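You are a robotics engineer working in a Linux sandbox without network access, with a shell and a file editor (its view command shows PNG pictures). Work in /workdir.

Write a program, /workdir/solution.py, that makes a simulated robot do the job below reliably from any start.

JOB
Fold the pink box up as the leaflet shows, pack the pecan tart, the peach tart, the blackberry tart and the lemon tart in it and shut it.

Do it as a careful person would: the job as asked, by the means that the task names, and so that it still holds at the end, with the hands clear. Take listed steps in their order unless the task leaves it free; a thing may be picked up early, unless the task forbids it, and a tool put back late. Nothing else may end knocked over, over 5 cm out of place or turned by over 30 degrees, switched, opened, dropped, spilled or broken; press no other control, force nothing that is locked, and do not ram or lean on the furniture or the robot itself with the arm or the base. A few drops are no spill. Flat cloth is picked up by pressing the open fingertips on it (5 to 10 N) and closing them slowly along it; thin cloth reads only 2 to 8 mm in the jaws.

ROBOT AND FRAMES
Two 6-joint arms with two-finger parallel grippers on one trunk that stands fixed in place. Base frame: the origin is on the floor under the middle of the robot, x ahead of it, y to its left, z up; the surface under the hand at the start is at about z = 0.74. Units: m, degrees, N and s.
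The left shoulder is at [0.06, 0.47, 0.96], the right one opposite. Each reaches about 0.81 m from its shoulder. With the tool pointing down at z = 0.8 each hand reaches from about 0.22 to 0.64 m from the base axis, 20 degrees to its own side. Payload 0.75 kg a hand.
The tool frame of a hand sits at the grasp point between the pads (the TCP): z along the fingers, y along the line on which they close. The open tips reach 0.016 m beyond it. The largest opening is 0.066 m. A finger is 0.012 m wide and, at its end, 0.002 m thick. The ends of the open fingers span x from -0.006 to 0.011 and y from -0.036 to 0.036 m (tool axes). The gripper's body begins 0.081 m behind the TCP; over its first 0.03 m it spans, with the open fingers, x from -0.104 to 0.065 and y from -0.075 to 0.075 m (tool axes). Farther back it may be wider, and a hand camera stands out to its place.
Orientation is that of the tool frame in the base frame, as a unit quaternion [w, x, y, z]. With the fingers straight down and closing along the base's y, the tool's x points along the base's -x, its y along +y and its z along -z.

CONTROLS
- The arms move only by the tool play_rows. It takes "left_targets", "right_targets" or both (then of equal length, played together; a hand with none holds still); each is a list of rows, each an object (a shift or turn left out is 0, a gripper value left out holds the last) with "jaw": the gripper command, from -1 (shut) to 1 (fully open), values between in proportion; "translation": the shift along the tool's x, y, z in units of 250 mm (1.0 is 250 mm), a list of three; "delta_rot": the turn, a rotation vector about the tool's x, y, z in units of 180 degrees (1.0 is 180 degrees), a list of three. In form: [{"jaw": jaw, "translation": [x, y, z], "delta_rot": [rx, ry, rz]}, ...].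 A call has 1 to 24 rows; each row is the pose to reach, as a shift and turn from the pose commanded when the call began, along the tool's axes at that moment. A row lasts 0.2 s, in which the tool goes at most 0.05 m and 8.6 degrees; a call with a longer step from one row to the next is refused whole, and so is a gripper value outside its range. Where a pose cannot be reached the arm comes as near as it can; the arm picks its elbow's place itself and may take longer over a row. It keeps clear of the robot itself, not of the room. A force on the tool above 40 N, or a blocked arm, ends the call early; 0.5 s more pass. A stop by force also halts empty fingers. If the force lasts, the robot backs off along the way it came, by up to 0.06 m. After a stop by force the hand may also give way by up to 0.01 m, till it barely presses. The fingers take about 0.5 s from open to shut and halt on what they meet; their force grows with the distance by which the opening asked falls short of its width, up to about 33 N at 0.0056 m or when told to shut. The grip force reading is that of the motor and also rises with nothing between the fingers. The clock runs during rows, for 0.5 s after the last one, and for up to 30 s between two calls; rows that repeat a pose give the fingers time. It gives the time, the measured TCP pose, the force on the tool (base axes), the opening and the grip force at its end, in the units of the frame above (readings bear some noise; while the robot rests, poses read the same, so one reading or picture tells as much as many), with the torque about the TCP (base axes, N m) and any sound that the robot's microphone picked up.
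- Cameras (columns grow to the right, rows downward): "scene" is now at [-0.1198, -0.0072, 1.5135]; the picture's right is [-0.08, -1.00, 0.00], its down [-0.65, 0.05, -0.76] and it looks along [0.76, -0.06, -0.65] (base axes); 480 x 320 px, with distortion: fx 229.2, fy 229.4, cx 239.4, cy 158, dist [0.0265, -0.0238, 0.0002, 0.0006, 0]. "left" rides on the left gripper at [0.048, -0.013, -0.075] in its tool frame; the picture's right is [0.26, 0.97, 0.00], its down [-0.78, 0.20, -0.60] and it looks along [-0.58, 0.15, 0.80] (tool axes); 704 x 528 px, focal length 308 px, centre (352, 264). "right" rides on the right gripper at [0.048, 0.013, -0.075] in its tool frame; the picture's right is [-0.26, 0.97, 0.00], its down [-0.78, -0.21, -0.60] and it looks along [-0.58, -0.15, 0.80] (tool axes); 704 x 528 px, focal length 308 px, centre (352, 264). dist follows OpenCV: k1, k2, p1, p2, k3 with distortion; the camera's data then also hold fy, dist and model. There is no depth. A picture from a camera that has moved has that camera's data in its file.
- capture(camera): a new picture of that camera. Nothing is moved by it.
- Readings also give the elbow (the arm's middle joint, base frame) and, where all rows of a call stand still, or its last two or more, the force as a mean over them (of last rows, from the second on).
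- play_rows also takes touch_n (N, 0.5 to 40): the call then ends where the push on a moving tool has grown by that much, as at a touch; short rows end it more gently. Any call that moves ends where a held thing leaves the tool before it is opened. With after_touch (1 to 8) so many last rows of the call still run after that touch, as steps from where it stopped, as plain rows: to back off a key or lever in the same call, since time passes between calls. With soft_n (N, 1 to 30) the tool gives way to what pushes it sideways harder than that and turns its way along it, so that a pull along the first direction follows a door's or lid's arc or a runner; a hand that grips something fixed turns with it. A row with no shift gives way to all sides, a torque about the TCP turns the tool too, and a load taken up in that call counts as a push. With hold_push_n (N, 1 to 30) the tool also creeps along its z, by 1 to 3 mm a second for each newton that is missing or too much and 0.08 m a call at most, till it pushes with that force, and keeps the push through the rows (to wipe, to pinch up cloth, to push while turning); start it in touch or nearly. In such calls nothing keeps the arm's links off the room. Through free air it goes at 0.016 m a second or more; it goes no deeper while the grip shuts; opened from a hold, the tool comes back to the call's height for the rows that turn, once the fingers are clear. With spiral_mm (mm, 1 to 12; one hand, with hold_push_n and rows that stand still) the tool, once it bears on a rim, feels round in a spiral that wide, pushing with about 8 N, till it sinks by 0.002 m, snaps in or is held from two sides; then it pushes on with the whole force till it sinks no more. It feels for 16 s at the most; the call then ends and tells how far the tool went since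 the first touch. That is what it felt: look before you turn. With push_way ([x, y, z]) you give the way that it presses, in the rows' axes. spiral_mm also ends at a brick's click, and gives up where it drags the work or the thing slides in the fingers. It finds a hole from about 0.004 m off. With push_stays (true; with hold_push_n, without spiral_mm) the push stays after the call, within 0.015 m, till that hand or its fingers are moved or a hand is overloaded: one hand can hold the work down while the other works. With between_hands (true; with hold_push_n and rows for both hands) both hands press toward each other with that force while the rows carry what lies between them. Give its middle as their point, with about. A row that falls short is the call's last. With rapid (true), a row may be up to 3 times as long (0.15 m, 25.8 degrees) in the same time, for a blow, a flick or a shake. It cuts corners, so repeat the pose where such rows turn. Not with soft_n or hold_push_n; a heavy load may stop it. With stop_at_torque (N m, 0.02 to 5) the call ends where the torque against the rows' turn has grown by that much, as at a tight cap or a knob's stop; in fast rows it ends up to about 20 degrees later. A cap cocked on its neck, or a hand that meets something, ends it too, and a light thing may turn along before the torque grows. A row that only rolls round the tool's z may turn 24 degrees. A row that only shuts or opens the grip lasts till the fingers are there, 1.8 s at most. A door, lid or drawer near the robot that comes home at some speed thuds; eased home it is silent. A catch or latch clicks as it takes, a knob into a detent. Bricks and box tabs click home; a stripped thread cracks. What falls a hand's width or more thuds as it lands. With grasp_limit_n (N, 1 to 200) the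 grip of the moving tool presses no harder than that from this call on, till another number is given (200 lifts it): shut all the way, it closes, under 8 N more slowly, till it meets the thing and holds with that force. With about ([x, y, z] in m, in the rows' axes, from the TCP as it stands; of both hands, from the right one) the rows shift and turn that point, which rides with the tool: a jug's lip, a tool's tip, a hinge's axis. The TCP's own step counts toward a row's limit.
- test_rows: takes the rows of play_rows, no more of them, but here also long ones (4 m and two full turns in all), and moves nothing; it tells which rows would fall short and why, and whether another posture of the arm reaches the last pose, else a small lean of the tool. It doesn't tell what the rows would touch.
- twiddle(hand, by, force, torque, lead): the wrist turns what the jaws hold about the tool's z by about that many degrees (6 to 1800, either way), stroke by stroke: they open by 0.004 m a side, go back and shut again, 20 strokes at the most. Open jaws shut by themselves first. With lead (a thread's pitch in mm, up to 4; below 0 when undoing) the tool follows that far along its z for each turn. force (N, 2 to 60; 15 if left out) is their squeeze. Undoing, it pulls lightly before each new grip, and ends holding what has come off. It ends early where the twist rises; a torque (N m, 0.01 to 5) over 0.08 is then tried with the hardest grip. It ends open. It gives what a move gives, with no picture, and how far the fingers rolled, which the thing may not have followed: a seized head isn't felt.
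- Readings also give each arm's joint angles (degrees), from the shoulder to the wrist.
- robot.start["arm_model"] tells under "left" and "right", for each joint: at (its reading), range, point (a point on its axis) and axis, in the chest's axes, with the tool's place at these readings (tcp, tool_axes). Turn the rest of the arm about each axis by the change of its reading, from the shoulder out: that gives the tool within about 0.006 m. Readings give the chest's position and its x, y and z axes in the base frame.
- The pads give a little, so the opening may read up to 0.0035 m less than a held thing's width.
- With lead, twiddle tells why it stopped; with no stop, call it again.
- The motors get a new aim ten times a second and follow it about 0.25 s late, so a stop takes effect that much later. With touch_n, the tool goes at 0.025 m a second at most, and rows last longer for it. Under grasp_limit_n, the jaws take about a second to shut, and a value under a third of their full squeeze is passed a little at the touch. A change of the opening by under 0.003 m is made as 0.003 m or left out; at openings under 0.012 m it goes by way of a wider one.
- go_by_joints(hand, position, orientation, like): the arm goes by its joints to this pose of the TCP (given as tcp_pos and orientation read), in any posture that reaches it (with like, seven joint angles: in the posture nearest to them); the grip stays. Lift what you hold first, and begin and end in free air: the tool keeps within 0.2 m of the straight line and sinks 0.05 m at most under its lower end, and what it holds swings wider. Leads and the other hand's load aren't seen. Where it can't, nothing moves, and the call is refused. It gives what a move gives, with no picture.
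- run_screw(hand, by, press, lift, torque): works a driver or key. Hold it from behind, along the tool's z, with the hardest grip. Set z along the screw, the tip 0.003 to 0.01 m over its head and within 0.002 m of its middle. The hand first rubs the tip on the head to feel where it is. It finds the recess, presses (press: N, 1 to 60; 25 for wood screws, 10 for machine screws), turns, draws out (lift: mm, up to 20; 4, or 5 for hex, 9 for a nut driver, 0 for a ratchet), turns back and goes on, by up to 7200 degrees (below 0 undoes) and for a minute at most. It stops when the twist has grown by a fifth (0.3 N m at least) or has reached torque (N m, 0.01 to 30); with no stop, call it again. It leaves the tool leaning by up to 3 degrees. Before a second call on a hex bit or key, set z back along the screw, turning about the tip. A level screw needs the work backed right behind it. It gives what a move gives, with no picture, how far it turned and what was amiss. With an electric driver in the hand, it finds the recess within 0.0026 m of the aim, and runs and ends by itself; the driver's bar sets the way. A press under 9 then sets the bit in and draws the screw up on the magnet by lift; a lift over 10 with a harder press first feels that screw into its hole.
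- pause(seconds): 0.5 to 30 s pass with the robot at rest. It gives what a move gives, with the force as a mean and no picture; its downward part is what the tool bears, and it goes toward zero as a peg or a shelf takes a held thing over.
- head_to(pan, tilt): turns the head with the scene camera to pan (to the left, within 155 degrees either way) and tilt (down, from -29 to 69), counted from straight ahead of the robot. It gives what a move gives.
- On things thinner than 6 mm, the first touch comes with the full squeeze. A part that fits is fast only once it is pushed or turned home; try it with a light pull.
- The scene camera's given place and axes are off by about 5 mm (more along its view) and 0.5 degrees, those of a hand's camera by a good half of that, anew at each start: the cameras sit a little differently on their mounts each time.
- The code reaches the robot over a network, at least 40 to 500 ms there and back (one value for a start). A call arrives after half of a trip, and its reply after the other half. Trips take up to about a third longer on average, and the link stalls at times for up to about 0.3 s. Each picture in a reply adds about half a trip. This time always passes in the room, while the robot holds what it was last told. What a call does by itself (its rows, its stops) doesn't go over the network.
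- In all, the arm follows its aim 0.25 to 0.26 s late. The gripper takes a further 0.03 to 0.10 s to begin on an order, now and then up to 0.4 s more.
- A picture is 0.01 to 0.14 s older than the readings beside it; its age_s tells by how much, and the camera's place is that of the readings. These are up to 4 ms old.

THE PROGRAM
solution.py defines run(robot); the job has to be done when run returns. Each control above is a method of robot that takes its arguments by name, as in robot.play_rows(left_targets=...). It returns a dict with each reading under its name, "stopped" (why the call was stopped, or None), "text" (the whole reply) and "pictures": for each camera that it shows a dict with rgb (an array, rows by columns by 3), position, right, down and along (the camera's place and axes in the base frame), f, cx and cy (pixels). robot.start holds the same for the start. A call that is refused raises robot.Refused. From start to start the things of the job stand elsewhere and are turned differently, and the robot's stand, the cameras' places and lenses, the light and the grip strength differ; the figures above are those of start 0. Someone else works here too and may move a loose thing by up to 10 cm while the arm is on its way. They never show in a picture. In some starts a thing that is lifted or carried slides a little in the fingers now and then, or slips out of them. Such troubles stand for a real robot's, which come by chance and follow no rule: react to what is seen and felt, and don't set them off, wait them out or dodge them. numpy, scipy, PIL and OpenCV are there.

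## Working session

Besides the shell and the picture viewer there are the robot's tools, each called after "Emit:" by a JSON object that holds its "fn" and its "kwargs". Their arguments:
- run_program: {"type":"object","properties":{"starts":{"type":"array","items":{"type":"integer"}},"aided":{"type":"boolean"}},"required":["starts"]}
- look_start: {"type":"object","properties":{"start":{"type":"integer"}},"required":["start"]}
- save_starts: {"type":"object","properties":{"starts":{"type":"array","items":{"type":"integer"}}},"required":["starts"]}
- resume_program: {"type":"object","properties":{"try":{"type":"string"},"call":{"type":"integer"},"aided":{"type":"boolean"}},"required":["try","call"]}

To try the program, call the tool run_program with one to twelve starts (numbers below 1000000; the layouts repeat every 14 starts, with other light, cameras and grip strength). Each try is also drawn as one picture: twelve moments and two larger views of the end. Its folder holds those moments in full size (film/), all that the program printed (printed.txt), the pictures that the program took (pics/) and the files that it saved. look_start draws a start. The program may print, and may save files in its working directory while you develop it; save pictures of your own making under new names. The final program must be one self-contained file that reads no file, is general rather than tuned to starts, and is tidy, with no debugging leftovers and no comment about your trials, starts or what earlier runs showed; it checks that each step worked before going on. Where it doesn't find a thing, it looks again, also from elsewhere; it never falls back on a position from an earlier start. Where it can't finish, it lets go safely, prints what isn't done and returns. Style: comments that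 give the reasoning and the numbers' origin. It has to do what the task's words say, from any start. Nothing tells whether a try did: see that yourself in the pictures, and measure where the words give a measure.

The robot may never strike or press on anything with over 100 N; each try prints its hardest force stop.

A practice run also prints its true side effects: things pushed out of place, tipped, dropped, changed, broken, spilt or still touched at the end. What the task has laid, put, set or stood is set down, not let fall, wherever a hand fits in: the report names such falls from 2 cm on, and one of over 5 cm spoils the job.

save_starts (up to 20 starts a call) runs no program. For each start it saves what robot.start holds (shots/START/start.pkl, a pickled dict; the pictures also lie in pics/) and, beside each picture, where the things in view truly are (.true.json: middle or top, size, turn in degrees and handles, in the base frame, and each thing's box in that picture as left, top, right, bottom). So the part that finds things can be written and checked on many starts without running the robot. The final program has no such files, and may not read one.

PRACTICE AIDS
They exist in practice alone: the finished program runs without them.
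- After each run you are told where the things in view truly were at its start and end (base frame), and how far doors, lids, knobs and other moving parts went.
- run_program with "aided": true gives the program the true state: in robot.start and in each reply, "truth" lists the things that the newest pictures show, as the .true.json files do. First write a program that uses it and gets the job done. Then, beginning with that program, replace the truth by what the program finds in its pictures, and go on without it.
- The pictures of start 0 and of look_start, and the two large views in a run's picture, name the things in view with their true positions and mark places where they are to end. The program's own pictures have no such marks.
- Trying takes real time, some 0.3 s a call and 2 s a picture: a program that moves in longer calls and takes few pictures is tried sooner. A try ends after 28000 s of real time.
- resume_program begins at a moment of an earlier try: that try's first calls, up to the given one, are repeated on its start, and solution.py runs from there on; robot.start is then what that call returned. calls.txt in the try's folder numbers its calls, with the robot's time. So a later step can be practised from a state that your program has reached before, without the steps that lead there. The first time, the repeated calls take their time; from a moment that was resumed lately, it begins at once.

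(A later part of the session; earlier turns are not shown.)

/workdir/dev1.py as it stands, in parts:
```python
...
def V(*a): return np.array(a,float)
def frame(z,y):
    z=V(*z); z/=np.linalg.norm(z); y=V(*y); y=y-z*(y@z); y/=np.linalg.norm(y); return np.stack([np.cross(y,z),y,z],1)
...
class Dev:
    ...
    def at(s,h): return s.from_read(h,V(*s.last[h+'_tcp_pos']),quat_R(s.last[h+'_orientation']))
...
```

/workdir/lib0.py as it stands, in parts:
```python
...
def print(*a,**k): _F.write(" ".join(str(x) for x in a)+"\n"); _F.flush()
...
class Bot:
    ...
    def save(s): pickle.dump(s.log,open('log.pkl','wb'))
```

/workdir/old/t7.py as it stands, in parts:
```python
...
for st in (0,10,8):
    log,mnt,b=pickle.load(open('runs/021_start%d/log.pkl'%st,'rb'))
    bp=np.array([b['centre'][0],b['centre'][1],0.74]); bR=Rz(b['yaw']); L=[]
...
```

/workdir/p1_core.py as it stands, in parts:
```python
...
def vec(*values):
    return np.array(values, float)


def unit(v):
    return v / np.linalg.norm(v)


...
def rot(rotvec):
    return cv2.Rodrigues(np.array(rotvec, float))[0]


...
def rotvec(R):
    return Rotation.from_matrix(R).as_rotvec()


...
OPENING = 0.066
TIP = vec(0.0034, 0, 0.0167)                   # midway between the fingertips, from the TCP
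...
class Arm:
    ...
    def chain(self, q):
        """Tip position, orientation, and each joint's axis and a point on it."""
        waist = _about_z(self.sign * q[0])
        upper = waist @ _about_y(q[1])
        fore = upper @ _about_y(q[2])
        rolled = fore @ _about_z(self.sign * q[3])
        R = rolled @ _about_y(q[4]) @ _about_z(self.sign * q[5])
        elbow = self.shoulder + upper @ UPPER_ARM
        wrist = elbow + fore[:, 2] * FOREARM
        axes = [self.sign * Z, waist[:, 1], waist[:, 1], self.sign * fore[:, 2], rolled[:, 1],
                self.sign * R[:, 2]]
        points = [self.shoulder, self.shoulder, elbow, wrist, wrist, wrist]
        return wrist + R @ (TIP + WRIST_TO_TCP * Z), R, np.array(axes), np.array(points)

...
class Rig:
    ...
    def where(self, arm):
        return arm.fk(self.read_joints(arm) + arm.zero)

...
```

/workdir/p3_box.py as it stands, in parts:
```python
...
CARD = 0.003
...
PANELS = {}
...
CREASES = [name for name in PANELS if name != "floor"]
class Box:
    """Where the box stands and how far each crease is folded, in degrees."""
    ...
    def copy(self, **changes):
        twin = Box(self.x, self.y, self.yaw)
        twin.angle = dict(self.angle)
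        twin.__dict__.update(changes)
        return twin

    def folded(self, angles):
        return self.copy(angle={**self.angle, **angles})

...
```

View /workdir/dbg/a.png

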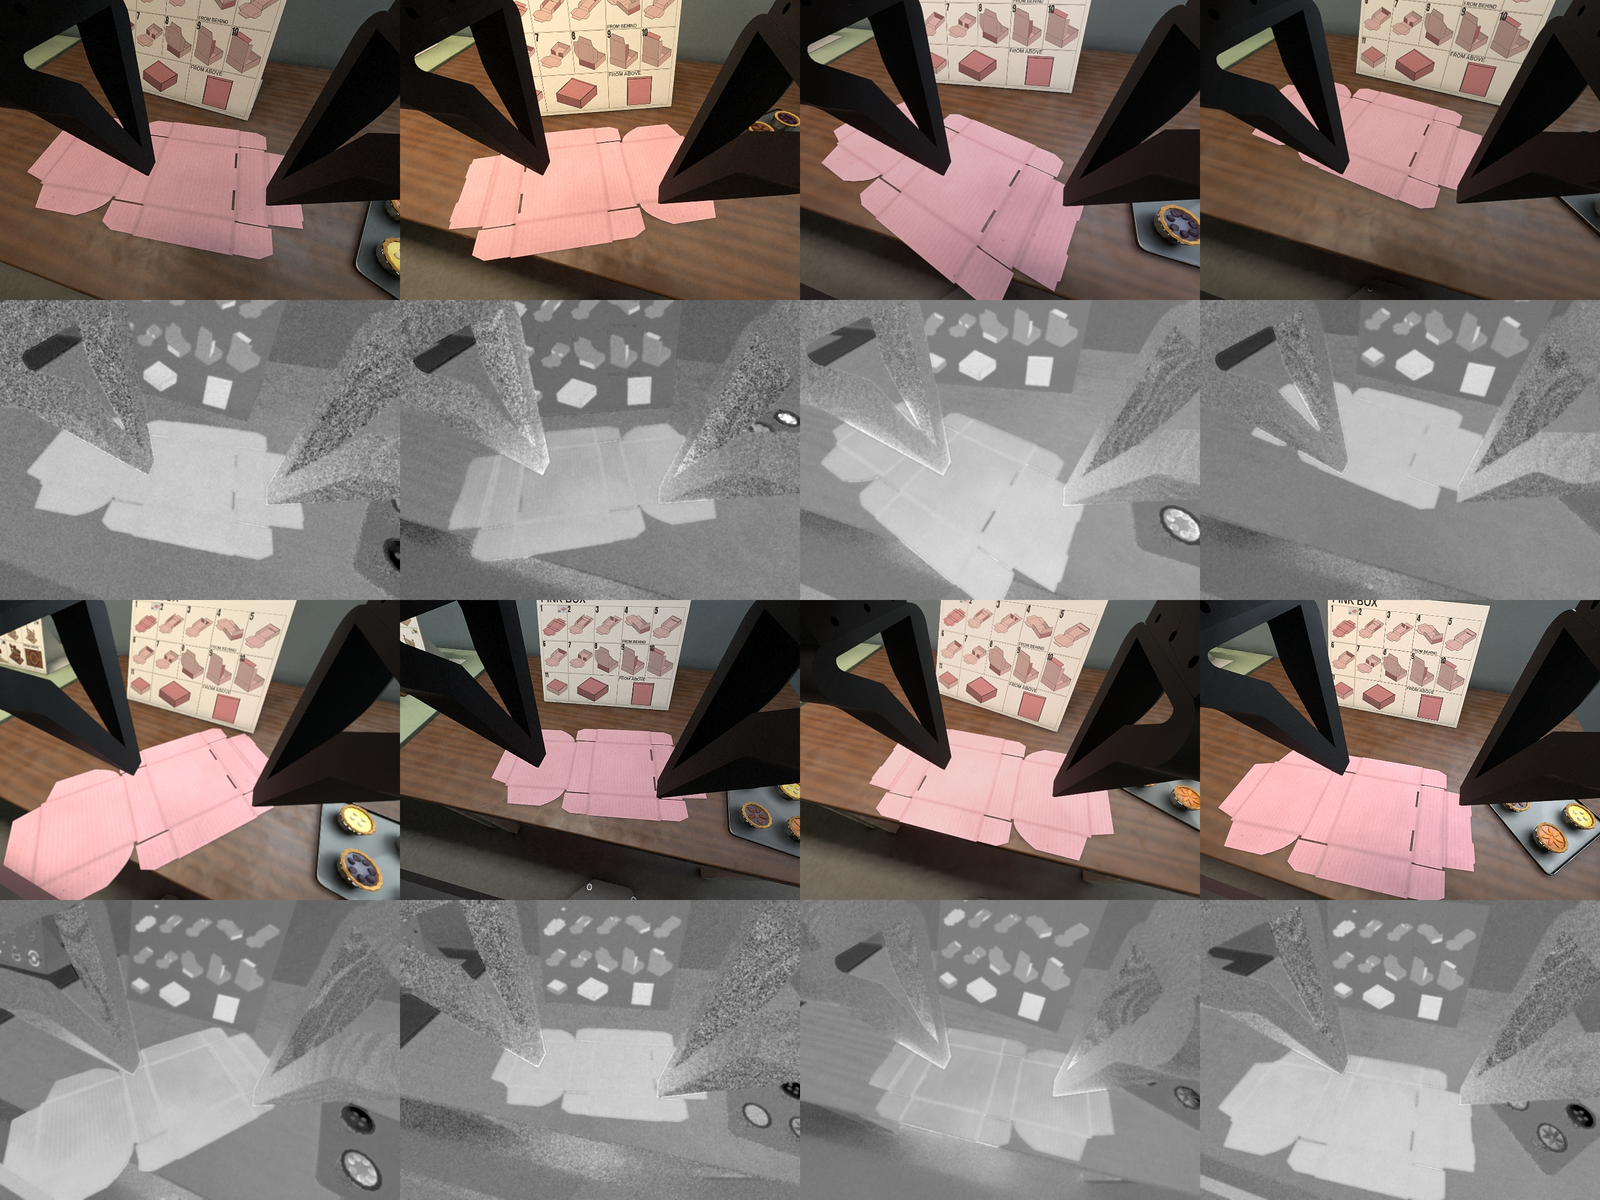

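```bash
cd /workdir; cat > p4_vis.py <<'EOF'


# ---------------------------------------------------------------- pictures

# Where the open fingers stand in the left camera's picture; the right one's is its mirror image.
FINGER_PIXELS = [[(0, 150), (255, 150), (262, 205), (150, 400), (110, 528), (0, 528)],
                 [(435, 205), (470, 205), (704, 335), (704, 528), (440, 528), (425, 260)]]


class View:
    """A picture with its camera's place (t) and axes (R) in the base frame."""

    def __init__(self, picture, hand=None):
        self.rgb = picture["rgb"]
        self.focal = vec(picture["f"], picture.get("fy", picture["f"]))
        self.centre = vec(picture["cx"], picture["cy"])
        self.dist = np.array(picture["dist"], float) if "dist" in picture else None
        u, _, v = np.linalg.svd(np.stack([picture["right"], picture["down"], picture["along"]], 1))
        self.R, self.t = u @ v, np.array(picture["position"], float)
        self.slack = vec(0.008, 0.008, 0.008, 0.012, 0.012, 0.012)   # doubt about t (m) and R (rad)
        self.smooth = cv2.GaussianBlur(self.rgb.astype("f4"), (0, 0), 0.7)
        red, green, blue = np.moveaxis(np.log(self.smooth + 12), 2, 0)
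        # Differences of logarithms don't change with the light: about 0.15 on the card and 0 on
        # wood, paper and the card's grey cut edge.
        self.pink = (red + blue) / 2 - green
        self.light = np.log(self.smooth @ vec(0.4, 0.1, 0.5).astype("f4") + 25)
        self.clear = np.ones(self.rgb.shape[:2], "u1")
        if hand:
            cv2.fillPoly(self.clear, [np.array(p, "i4") for p in FINGER_PIXELS], 0)
            self.clear = np.ascontiguousarray(self.clear[:, ::-1] if hand == "right" else self.clear)

    def project(self, points, shift=np.zeros(6)):
        """Pixel coordinates (array indices) and depth, with the camera moved by shift."""
        c = (points - self.t - shift[:3]) @ (rot(shift[3:]) @ self.R)
        xy = c[:, :2] / np.maximum(c[:, 2:], 1e-3)
        if self.dist is not None:
            r2 = np.minimum((xy ** 2).sum(1, keepdims=True), 2)
            xy = xy * (1 + self.dist[0] * r2 + self.dist[1] * r2 ** 2)
        return xy * self.focal + self.centre - 0.5, c[:, 2]

    def shift(self, shift):
        self.t, self.R = self.t + shift[:3], rot(shift[3:]) @ self.R

    def sample(self, layer, pixels):
        return map_coordinates(layer, [pixels[..., 1], pixels[..., 0]], order=1, mode="nearest")

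    def shows(self, pixels, depth):
        height, width = self.clear.shape
        inside = (depth > 0.03) & (pixels > 4).all(1) & (pixels < [width - 5, height - 5]).all(1)
        index = np.where(inside[:, None], pixels, 0).astype(int)
        return inside & (self.clear[index[:, 1], index[:, 0]] > 0)


def _edge_samples():
    """Points every 4 mm round all panels: panel, place, way along, and the crease there, if any."""
    rows = []
    creases = {name: PANELS[name][1][:2] for name in CREASES}
    for index, (name, (_, outline)) in enumerate(PANELS.items()):
        own = [c for c in CREASES if name in (c, PANELS[c][0])]
        for a, b in zip(outline, np.roll(outline, -1, 0)):
            count = int(np.linalg.norm(b - a) / 0.004)
            for p in a + (b - a) * (np.arange(count)[:, None] + 0.5) / max(count, 1):
                crease = -1
                for c in own:
                    start, end = creases[c]
                    f = np.clip((p - start) @ (end - start) / ((end - start) @ (end - start)), 0, 1)
                    if np.linalg.norm(start + f * (end - start) - p) < 0.001:
                        crease = CREASES.index(c)
                rows.append([index, crease, *p, 0, *unit(b - a), 0])
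    rows = np.array(rows)
    return rows[:, 0].astype(int), rows[:, 1].astype(int), rows[:, 2:5], rows[:, 5:8]


EDGE_PANEL, EDGE_CREASE, EDGE_PLACE, EDGE_ALONG = _edge_samples()
HULLS = [cv2.convexHull(outline.astype("f4"))[:, 0].astype(float) for _, outline in PANELS.values()]


def panel_frames(box):
    frames = box.frames()
    return np.array([frames[name][0] for name in PANELS]), np.array([frames[name][1] for name in PANELS])


def hidden(points, eye, Rs, ts, own=-1):
    """Which points lie behind a panel other than their own."""
    covered = np.zeros(len(points), bool)
    for index, hull in enumerate(HULLS):
        a, b = (points - ts[index]) @ Rs[index], (eye - ts[index]) @ Rs[index]
        top = np.sign(b[2]) * CARD / 2
        crosses = (own != index) & ((a[:, 2] - top) * np.sign(b[2]) < -0.0008)
        if crosses.any():
            a = a[crosses]
            hit = (a + (b - a) * ((top - a[:, 2]) / (b[2] - a[:, 2] + 1e-12))[:, None])[:, None, :2] - hull
            side = np.roll(hull, -1, 0) - hull
            inside = (side[:, 0] * hit[..., 1] - side[:, 1] * hit[..., 0]) / np.linalg.norm(side, axis=1)
            covered[crosses] |= inside.min(1) > -0.0005
    return covered


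class Outline:
    """The edges of the box's faces that a view should show, and where the picture has them."""

    def __init__(self, view, box, panels=None):
        self.view = view
        Rs, ts = panel_frames(box)
        fold = np.r_[[box.angle[name] for name in CREASES], 0][EDGE_CREASE]
        keep = (EDGE_CREASE < 0) | (fold > 40)          # a crease shows only once it is well folded
        if panels is not None:
            keep &= np.isin(EDGE_PANEL, [list(PANELS).index(name) for name in panels])
        panel, along, fold = EDGE_PANEL[keep], EDGE_ALONG[keep], fold[keep]
        R, t = Rs[panel], ts[panel]
        outward = np.cross(along, Z)
        sight = view.t - np.einsum("nij,nj->ni", R, EDGE_PLACE[keep]) - t
        facing = (sight * R[:, :, 2]).sum(1) / np.linalg.norm(sight, axis=1)
        face = np.sign(facing)[:, None]
        # At a crease the inner faces meet short of it, and the outer ones go round it.
        mitre = np.minimum(np.tan(np.radians(fold / 2)), np.where(facing > 0, 3, 0.5))[:, None]
        place = EDGE_PLACE[keep] + CARD / 2 * face * (Z - mitre * outward)
        points = np.einsum("nij,nj->ni", R, place) + t
        pixels, depth = view.project(points)
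        tangent = view.project(points + 1e-4 * np.einsum("nij,nj->ni", R, along))[0] - pixels
        across = view.project(points + 1e-4 * np.einsum("nij,nj->ni", R, outward))[0] - pixels
        normal = tangent[:, ::-1] * [1, -1] / (np.linalg.norm(tangent, axis=1, keepdims=True) + 1e-12)
        normal *= np.sign((normal * across).sum(1))[:, None]
        seen = view.shows(pixels, depth) & (abs(facing) > 0.06)
        seen[seen] = ~hidden(points[seen], view.t, Rs, ts, panel[seen])
        self.panel, self.place, self.pixels, self.normal = panel[seen], place[seen], pixels[seen], normal[seen]
        self.weight = np.where(EDGE_CREASE[keep][seen] < 0, 1.0, 0.3)

    def search(self, reach):
        """Within reach pixels across each edge: where the pink face ends, and how clearly (0 to 1)."""
        view = self.view
        stride = 0.5 if reach < 10 else 1.0
        offsets = np.arange(-reach - 3, reach + 3.01, stride)
        line = self.pixels[:, None] + self.normal[:, None] * offsets[:, None]
        pink, light = view.sample(view.pink, line), view.sample(view.light, line)
        one, n = int(1 / stride), len(offsets) - int(6 / stride)
        pink, light = ([layer[:, k * one:k * one + n] for k in range(7)] for layer in (pink, light))
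        inner = (pink[0] + pink[1]) / 2
        fade = (pink[1] + pink[2] - pink[4] - pink[5]) / 2
        step = light[2] - light[4]
        strength = np.maximum(fade, 0) / 0.12 + np.minimum(abs(step), 1.2) / 0.5
        # The face must be pink and lit; black beyond it is a finger, not the card's end.
        strength *= np.clip((inner - 0.03) / 0.04, 0, 1) * (light[1] > np.log(58))
        strength *= np.where((light[6] < np.log(52)) & (light[1] > np.log(100)), 0.2, 1)
        offsets = offsets[3 * one:3 * one + n]
        best = np.clip((strength * np.exp(-0.5 * (offsets / (0.9 * reach)) ** 2)).argmax(1), 1, n - 2)
        a, b, c = (strength[np.arange(len(best)), best + k] for k in (-1, 0, 1))
        found = offsets[best] + stride * np.clip(0.5 * (a - c) / np.minimum(a - 2 * b + c, -1e-6), -1, 1)
        self.target = self.pixels + self.normal * found[:, None]
        self.clarity = np.clip((b - 0.2) / 0.5, 0, 1) * (b >= np.maximum(a, c) * 0.9)
        return self

    def misfit(self, frames, shift):
        Rs, ts = frames
        points = np.einsum("nij,nj->ni", Rs[self.panel], self.place) + ts[self.panel]
        return ((self.view.project(points, shift)[0] - self.target) * self.normal).sum(1)


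def support(views, box, panels=None, reach=2.0):
    """How many of the edge points that should show are found, and how many should show."""
    outlines = [Outline(view, box, panels).search(reach) for view in views]
    return sum(o.clarity @ o.weight for o in outlines), sum(o.weight.sum() for o in outlines)


def refine(views, box, doubt, reaches=(12, 8, 5, 3, 2, 2)):
    """Fits the box and small shifts of the cameras to the edges.

    doubt gives the prior spread of what may change: "x" and "y" in m, "yaw" and creases in
    degrees. Returns the box, the cameras' shifts and the spread that is left.
    """
    names = list(doubt)
    spread = np.r_[[doubt[name] for name in names], np.concatenate([view.slack for view in views])]
    starts = [(view.R, view.t) for view in views]

    def state(x):
        changes = dict(zip(names, x * spread[:len(names)]))
        moved = box.copy(**{k: getattr(box, k) + changes.pop(k) for k in ("x", "y", "yaw") if k in changes})
        return moved.folded({k: box.angle[k] + v for k, v in changes.items()})

    def misfits(outlines, frames, shifts):
        return np.concatenate([o.misfit(frames, s) for o, s in zip(outlines, shifts)])

    x = np.zeros(len(spread))
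    for reach in reaches:
        current = state(x[:len(names)])
        for view, (R, t), shift in zip(views, starts, (x * spread)[len(names):].reshape(-1, 6)):
            view.R, view.t = rot(shift[3:]) @ R, t + shift[:3]
        outlines = [Outline(view, current).search(reach) for view in views]
        trust = np.concatenate([o.clarity * o.weight for o in outlines])
        frames, still = panel_frames(current), np.zeros((len(views), 6))
        misfit = misfits(outlines, frames, still)
        columns = [misfits(outlines, panel_frames(state(x[:len(names)] + d)), still)
                   for d in 1e-3 * np.eye(len(names))]
        columns += [misfits(outlines, frames, (d * spread[len(names):]).reshape(-1, 6))
                    for d in 1e-3 * np.eye(6 * len(views))]
        J = (np.array(columns) - misfit).T / 1e-3
        scale, change = max(0.8, 0.3 * reach), np.zeros_like(x)
        for k in range(6):
            # Neighbouring points err together, so each counts as a third of a measurement.
            wide = scale * (2 if k < 2 else 1)
            w = trust / (1 + ((misfit + J @ change) / wide) ** 2) ** 2 / scale ** 2 / 3
            A = J.T @ (J * w[:, None]) + np.eye(len(x))
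            change = -np.linalg.solve(A, J.T @ (w * misfit) + x)
        x = x + change
    for view, (R, t) in zip(views, starts):
        view.R, view.t = R, t
    left = np.sqrt(np.diag(np.linalg.inv(A))) * spread
    return state(x[:len(names)]), (x * spread)[len(names):].reshape(-1, 6), dict(zip(names, left))


def carried_by(name):
    """A panel and all that hang on it."""
    return [name] + [c for child in CREASES if PANELS[child][0] == name for c in carried_by(child)]


def scan(views, box, name, low=0, high=175):
    """The crease's angle that the edges bear out best."""
    def score(angle):
        found, due = support(views, box.folded({name: angle}), carried_by(name), reach=4.0)
        return found - 0.35 * due - 0.02 * abs(angle - box.angle[name])
    return box.folded({name: max(np.arange(low, high + 1, 2.0), key=score)})


# ---------------------------------------------------------------- calibration

# Outline points of the two open fingertips in the left camera's picture, and the tips' corners.
TIP_PIXELS = {-1: [(190, 173.5), (249.2, 170.2), (248.4, 199.6), (198.3, 289.5)],
              1: [(500, 245.3), (452.2, 219.1), (439.8, 242.7), (448.5, 289.5)]}
TIP_CORNERS = np.array([TIP + (x * 0.00515, side * OPENING / 2, 0) for side in (-1, 1) for x in (1, -1)])


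def tip_corners(view, hand):
    """The four corners of the dark fingertips in a picture, each where two fitted lines cross."""
    value = view.smooth.max(2)
    shifts = np.mgrid[-30:31, -30:31].reshape(2, -1).T
    corners = []
    for side in (-1, 1):
        shape = np.array(TIP_PIXELS[side if hand == "left" else -side]) - 0.5
        if hand == "right":
            shape[:, 0] = view.rgb.shape[1] - 1 - shape[:, 0]
        points = np.array([np.linspace(a + 0.12 * (b - a), b - 0.12 * (b - a), 20)
                           for a, b in zip(shape, shape[1:])])
        normals = np.array([unit((b - a)[::-1] * [1, -1]) for a, b in zip(shape, shape[1:])])[:, None]
        normals *= np.sign((normals * (points[:, :1] - shape.mean(0))).sum(2, keepdims=True))
        tries = points + shifts[:, None, None]
        contrast = np.log((view.sample(value, tries + 2.5 * normals) + 8)
                          / (view.sample(value, tries - 2.5 * normals) + 8))
        points = points + shifts[np.minimum(contrast, 0.6).sum((1, 2)).argmax()]
        offsets = np.arange(-5, 5.01, 0.25)
        rise = np.diff(view.sample(value, points[:, :, None] + normals[:, :, None] * offsets[:, None]))
        rise = np.maximum(rise, 0) ** 3 + 1e-9
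        points = points + normals * ((rise * (offsets[:-1] + 0.125)).sum(2) / rise.sum(2))[..., None]
        fits = [cv2.fitLine(p.astype("f4"), cv2.DIST_WELSCH, 0.5, 0.01, 0.01).ravel().astype(float)
                for p in points]
        lines = [np.cross([x, y, 1], [x + dx, y + dy, 1]) for dx, dy, x, y in fits]
        corners += [c[:2] / c[2] for c in (np.cross(lines[0], lines[1]), np.cross(lines[1], lines[2]))]
    return np.array(corners)
EOF
cat > dbgv.py <<'EOF'
import pickle, json
from PIL import Image
np.set_printoptions(suppress=True,precision=4,linewidth=160)
TN={'side-':'left side','side+':'right side','front ear-':'left front ear','front ear+':'right front ear','back ear-':'left back ear','back ear+':'right back ear','front wall':'front wall','wall top':'wall top','inner wall':'inner wall','back wall':'back wall','lid':'lid','wing-':'left lid wing','wing+':'right lid wing','flap':'lid flap'}
SHORT={'side-':'S-','side+':'S+','front ear-':'FE-','front ear+':'FE+','back ear-':'BE-','back ear+':'BE+','front wall':'FW','wall top':'WT','inner wall':'IW','back wall':'BW','lid':'LID','wing-':'W-','wing+':'W+','flap':'FL'}
def truth_box(T,old=None):
    T={t['name']:t for t in T or []}; b=old.copy() if old else None
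    if 'pink box' in T:
        t=T['pink box']; n=Box(t['centre'][0],t['centre'][1],t['yaw']); b=n if b is None else n.folded(b.angle)
    if b is None: return None
    for k,v in TN.items():
        if 'pink box '+v in T: b.angle[k]=T['pink box '+v]['now']
    return b
def show(b): return '(%.1f %.1f %.1f) '%(b.x*1000,b.y*1000,b.yaw)+' '.join('%s=%.0f'%(SHORT[k],v) for k,v in b.angle.items() if abs(v)>0.9)
def draw(view,box,shift=None,path=None,scale=1):
    R,t=view.R,view.t
    if shift is not None: view.shift(shift)
    o=Outline(view,box).search(2); im=cv2.resize(np.ascontiguousarray(view.rgb),None,fx=scale,fy=scale)
    for p,c,w in zip(o.pixels,o.clarity,o.weight): cv2.circle(im,(int((p[0]+.5)*scale),int((p[1]+.5)*scale)),1 if scale==1 else 2,((0,255,0) if w==1 else (0,255,255)) if c>0.5 else (0,0,255),-1)
    view.R,view.t=R,t
    if path: Image.fromarray(im).save(path)
    return im
EOF
cat > L.py <<'EOF'
exec(''.join(open('/workdir/'+f).read() for f in('p1_core.py','p3_box.py','p4_vis.py','dbgv.py')))
EOF
cat > t2.py <<'EOF'
exec(open('L.py').read()); import time
log,mnt,b=pickle.load(open('runs/021_start8/log.pkl','rb')); box=truth_box([b]); ims=[]
out=pickle.load(open('cal.pkl','rb'))[8][0]
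for e,o in list(zip(log,out))[::3]:
    v=View(e['pic'],e['cam']); v.slack=vec(.01,.01,.01,.05,.05,.05); t=time.time()
    bb,sh,_=refine([v],box,{},(30,30,20,12,8,5,3,2,2)); dt=time.time()-t
    ims.append(draw(v,bb,sh[0])); v.shift(sh[0]); print(np.round(support([v],bb)),np.round((v.t-o['tc'])*1000,1),np.round(np.degrees(rotvec(v.R@o['Rc'].T)),2),'%.2fs'%dt)
Image.fromarray(np.vstack([np.hstack(ims[:2]),np.hstack(ims[-2:])])).save('dbg/a.png')
EOF
python3 t2.py
```

```text
[ 90. 102.] [ 0.2  0.8 -0.3] [-0.18  0.04 -0.02] 0.02s
[197. 216.] [ 0.5  0.3 -0.6] [-0.07  0.12  0.08] 0.02s
[145. 168.] [-0.7  0.8 -0. ] [ 0.01 -0.14  0.01] 0.02s
[217. 243.] [-0.1  0.7 -0.4] [-0.09 -0.05  0.03] 0.02s
[212. 230.] [ 0.7 -0.6  0.4] [ 0.03  0.2  -0.2 ] 0.02s
[179. 195.] [ 1.3  2.4 -0.2] [-0.23  0.24 -0.07] 0.02s
[163. 181.] [-0.6  0.5  0.1] [-0.1  -0.16  0.02] 0.02s
[168. 170.] [-4.4  2.2  1.1] [-0.56 -0.87  0.37] 0.02s
[196. 210.] [ 0.4  2.  -0.1] [-0.28  0.06 -0.07] 0.02s
[276. 294.] [-0.2  0.3 -0.2] [-0.03 -0.01 -0.05] 0.02s
[366. 376.] [0.2 1.5 0.1] [-0.13  0.06  0.01] 0.03s
[197. 207.] [-0.6 -0.7 -0.5] [ 0.19 -0.12 -0.1 ] 0.02s
```

View /workdir/dbg/a.png

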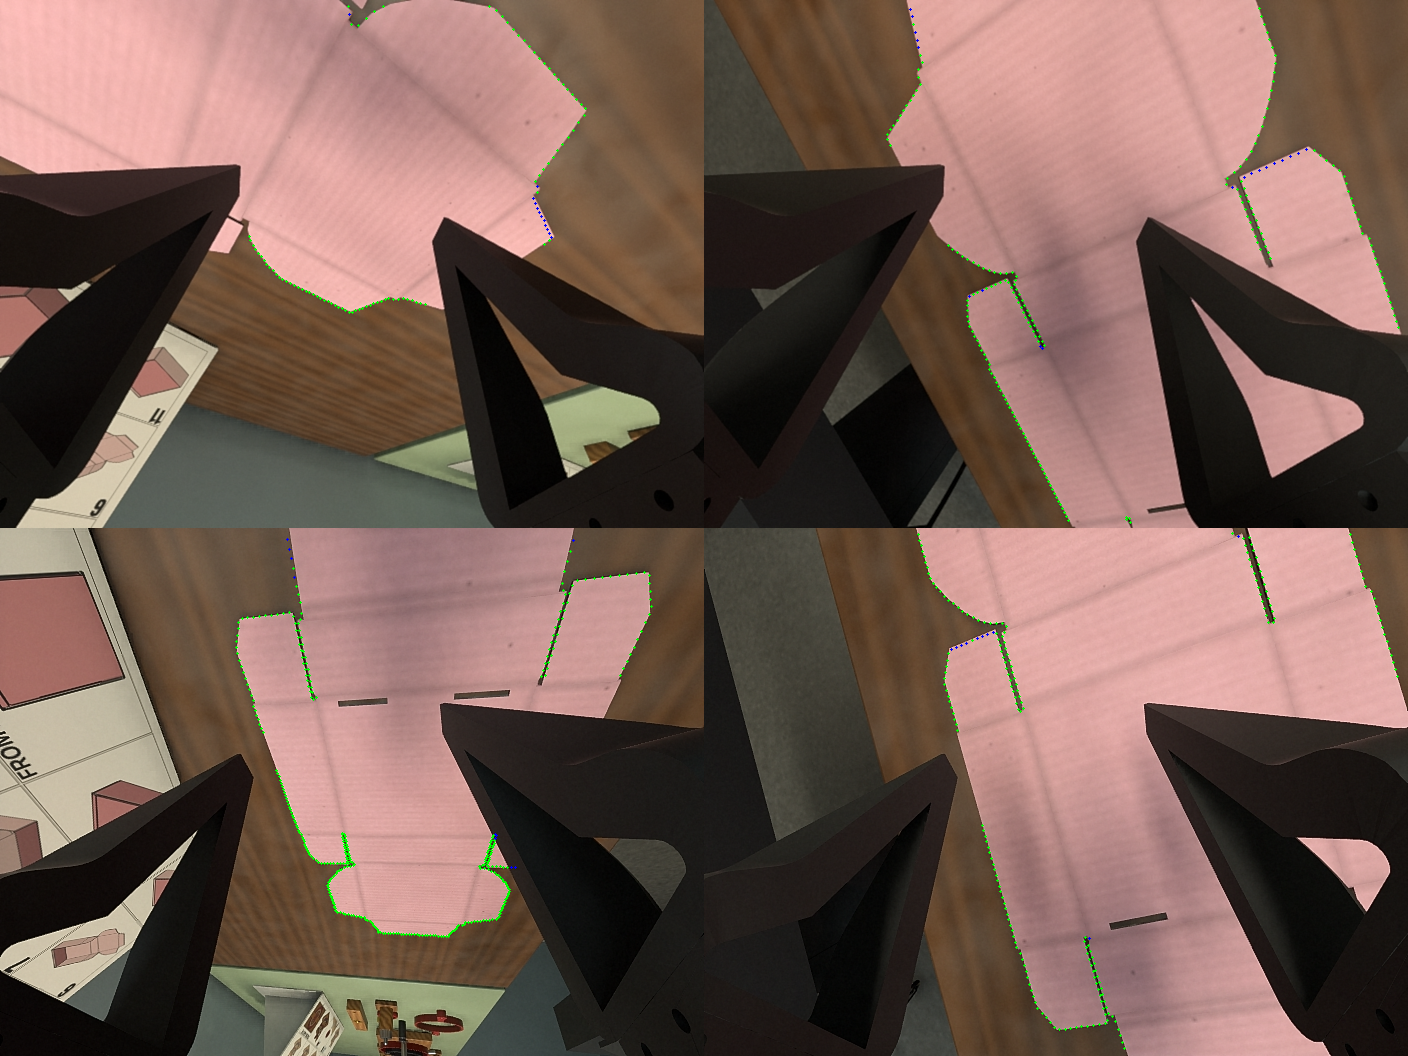

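```bash
cd /workdir; cat > t3.py <<'EOF'
exec(open('L.py').read())
from collections import defaultdict
names=list(PANELS); V=[]
for st in (0,8,10):
    log,mnt,b=pickle.load(open('runs/021_start%d/log.pkl'%st,'rb')); box=truth_box([b])
    for e in log:
        v=View(e['pic'],e['cam']); v.slack=vec(.01,.01,.01,.05,.05,.05)
        bb,sh,_=refine([v],box,{},(30,30,20,12,8,5,3,2,2)); v.shift(sh[0]); V.append((v,box))
rows=[];keys={}
for vi,(v,box) in enumerate(V):
    o=Outline(v,box).search(5); fr=panel_frames(box); m=o.misfit(fr,np.zeros(6))
    Jc=np.array([o.misfit(fr,d)-m for d in 1e-5*np.eye(6)]).T/1e-5
    pl=o.place.copy(); K=[];N=[]
    for i,p in zip(o.panel,pl):
        out=PANELS[names[i]][1]; best=None
        for k,(a,b) in enumerate(zip(out,np.roll(out,-1,0))):
            f=np.clip((p[:2]-a)@(b-a)/((b-a)@(b-a)),0,1); d=np.linalg.norm(a+f*(b-a)-p[:2])
            if best is None or d<best[0]: best=(d,a,b,f)
        _,a,b,f=best; s=np.sign(a[0]+b[0]) or 1; key=(names[i].replace('-','+'),)+tuple(sorted([tuple(np.round(a*[s,1]*1000,1)),tuple(np.round(b*[s,1]*1000,1))]))
        K.append(keys.setdefault(key,len(keys))); N.append(np.cross(np.r_[unit(b-a),0],Z))
    o.place=pl+1e-5*np.array(N); g=(o.misfit(fr,np.zeros(6))-m)/1e-5
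    rows.append((m,Jc,np.array(K),g,o.clarity))
nk=len(keys); x=np.zeros(nk); C=[np.zeros(6) for _ in rows]
for it in range(12):
    A=np.eye(nk)/0.002**2; bb=np.zeros(nk); cnt=np.zeros(nk)
    for i,(m,Jc,K,g,c) in enumerate(rows):
        r=m+Jc@C[i]+g*x[K]; w=c/(1+(r/(2.5 if it<5 else 1))**2)**2; G=np.zeros((len(m),nk)); G[np.arange(len(m)),K]=g
        H=np.linalg.inv(Jc.T@(Jc*w[:,None])+np.eye(6)*100); B=G.T@(Jc*w[:,None])
        A+=G.T@(G*w[:,None])-B@H@B.T; bb-=G.T@(w*m)-B@H@(Jc.T@(w*m)); np.add.at(cnt,K,w); rows[i]=(m,Jc,K,g,c); C[i]=(H,Jc,w,G,m)
    for key,j in keys.items():
        if key[0]=='side+' and key[1][0]==127.7 and key[2][0]==127.7: A[j,j]+=1e12
    x=np.linalg.solve(A,bb); C=[-H@(Jc.T@(w*(m+G@x))) for H,Jc,w,G,m in C]
for key,j in sorted(keys.items()): print(key[0],[float(z) for z in key[1]],[float(z) for z in key[2]],'out %.2f'%(x[j]*1000),int(cnt[j]))
EOF
python3 t3.py
```

```text
back ear+ [79.7, 78.3] [79.7, 135.4] out 0.30 1411
back ear+ [79.7, 135.4] [116.0, 135.4] out 1.49 798
back ear+ [116.0, 135.4] [125.8, 116.0] out 0.32 427
back ear+ [125.8, 78.3] [125.8, 116.0] out -0.00 757
back wall [-76.5, 132.5] [76.5, 132.5] out 1.09 85
back wall [76.5, 81.5] [76.5, 132.5] out 0.17 1207
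flap [-53.5, 327.0] [53.5, 327.0] out 1.44 657
flap [53.5, 327.0] [66.0, 285.0] out 2.12 574
floor [76.5, -81.5] [76.5, 81.5] out 0.71 89
front ear+ [80.0, -136.7] [80.0, -78.3] out 0.44 562
front ear+ [80.0, -136.7] [116.0, -136.7] out 1.45 659
front ear+ [116.0, -136.7] [125.8, -118.0] out 0.16 352
front ear+ [125.8, -118.0] [125.8, -78.3] out -0.02 719
front wall [-78.0, -132.5] [78.0, -132.5] out 0.79 68
front wall [78.0, -132.5] [78.0, -81.5] out 0.05 365
inner wall [-26.0, -187.0] [26.0, -187.0] out 1.34 431
inner wall [26.5, -189.7] [59.0, -189.7] out 1.62 558
inner wall [59.5, -187.0] [74.0, -187.0] out 1.27 171
inner wall [74.0, -187.0] [74.0, -139.3] out -1.29 418
lid [-72.0, 285.0] [72.0, 285.0] out 0.94 65
lid [72.0, 132.5] [72.0, 138.0] out 0.83 96
lid [72.0, 277.5] [72.0, 285.0] out 1.02 61
side+ [76.5, -78.3] [127.7, -78.3] out 0.48 55
side+ [76.5, 78.3] [127.7, 78.3] out 0.79 65
side+ [127.7, -78.3] [127.7, 78.3] out -0.00 3941
wall top [74.5, -139.3] [74.5, -132.5] out -0.58 74
wing+ [71.5, 138.0] [80.0, 140.5] out 0.03 186
wing+ [71.5, 277.5] [114.5, 262.0] out 1.29 625
wing+ [80.0, 140.5] [88.0, 145.0] out 0.14 184
wing+ [88.0, 145.0] [97.0, 155.0] out 0.27 277
wing+ [97.0, 155.0] [107.0, 170.0] out 0.36 345
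wing+ [107.0, 170.0] [114.5, 185.5] out 0.29 320
wing+ [114.5, 185.5] [114.5, 262.0] out 0.69 1278
```

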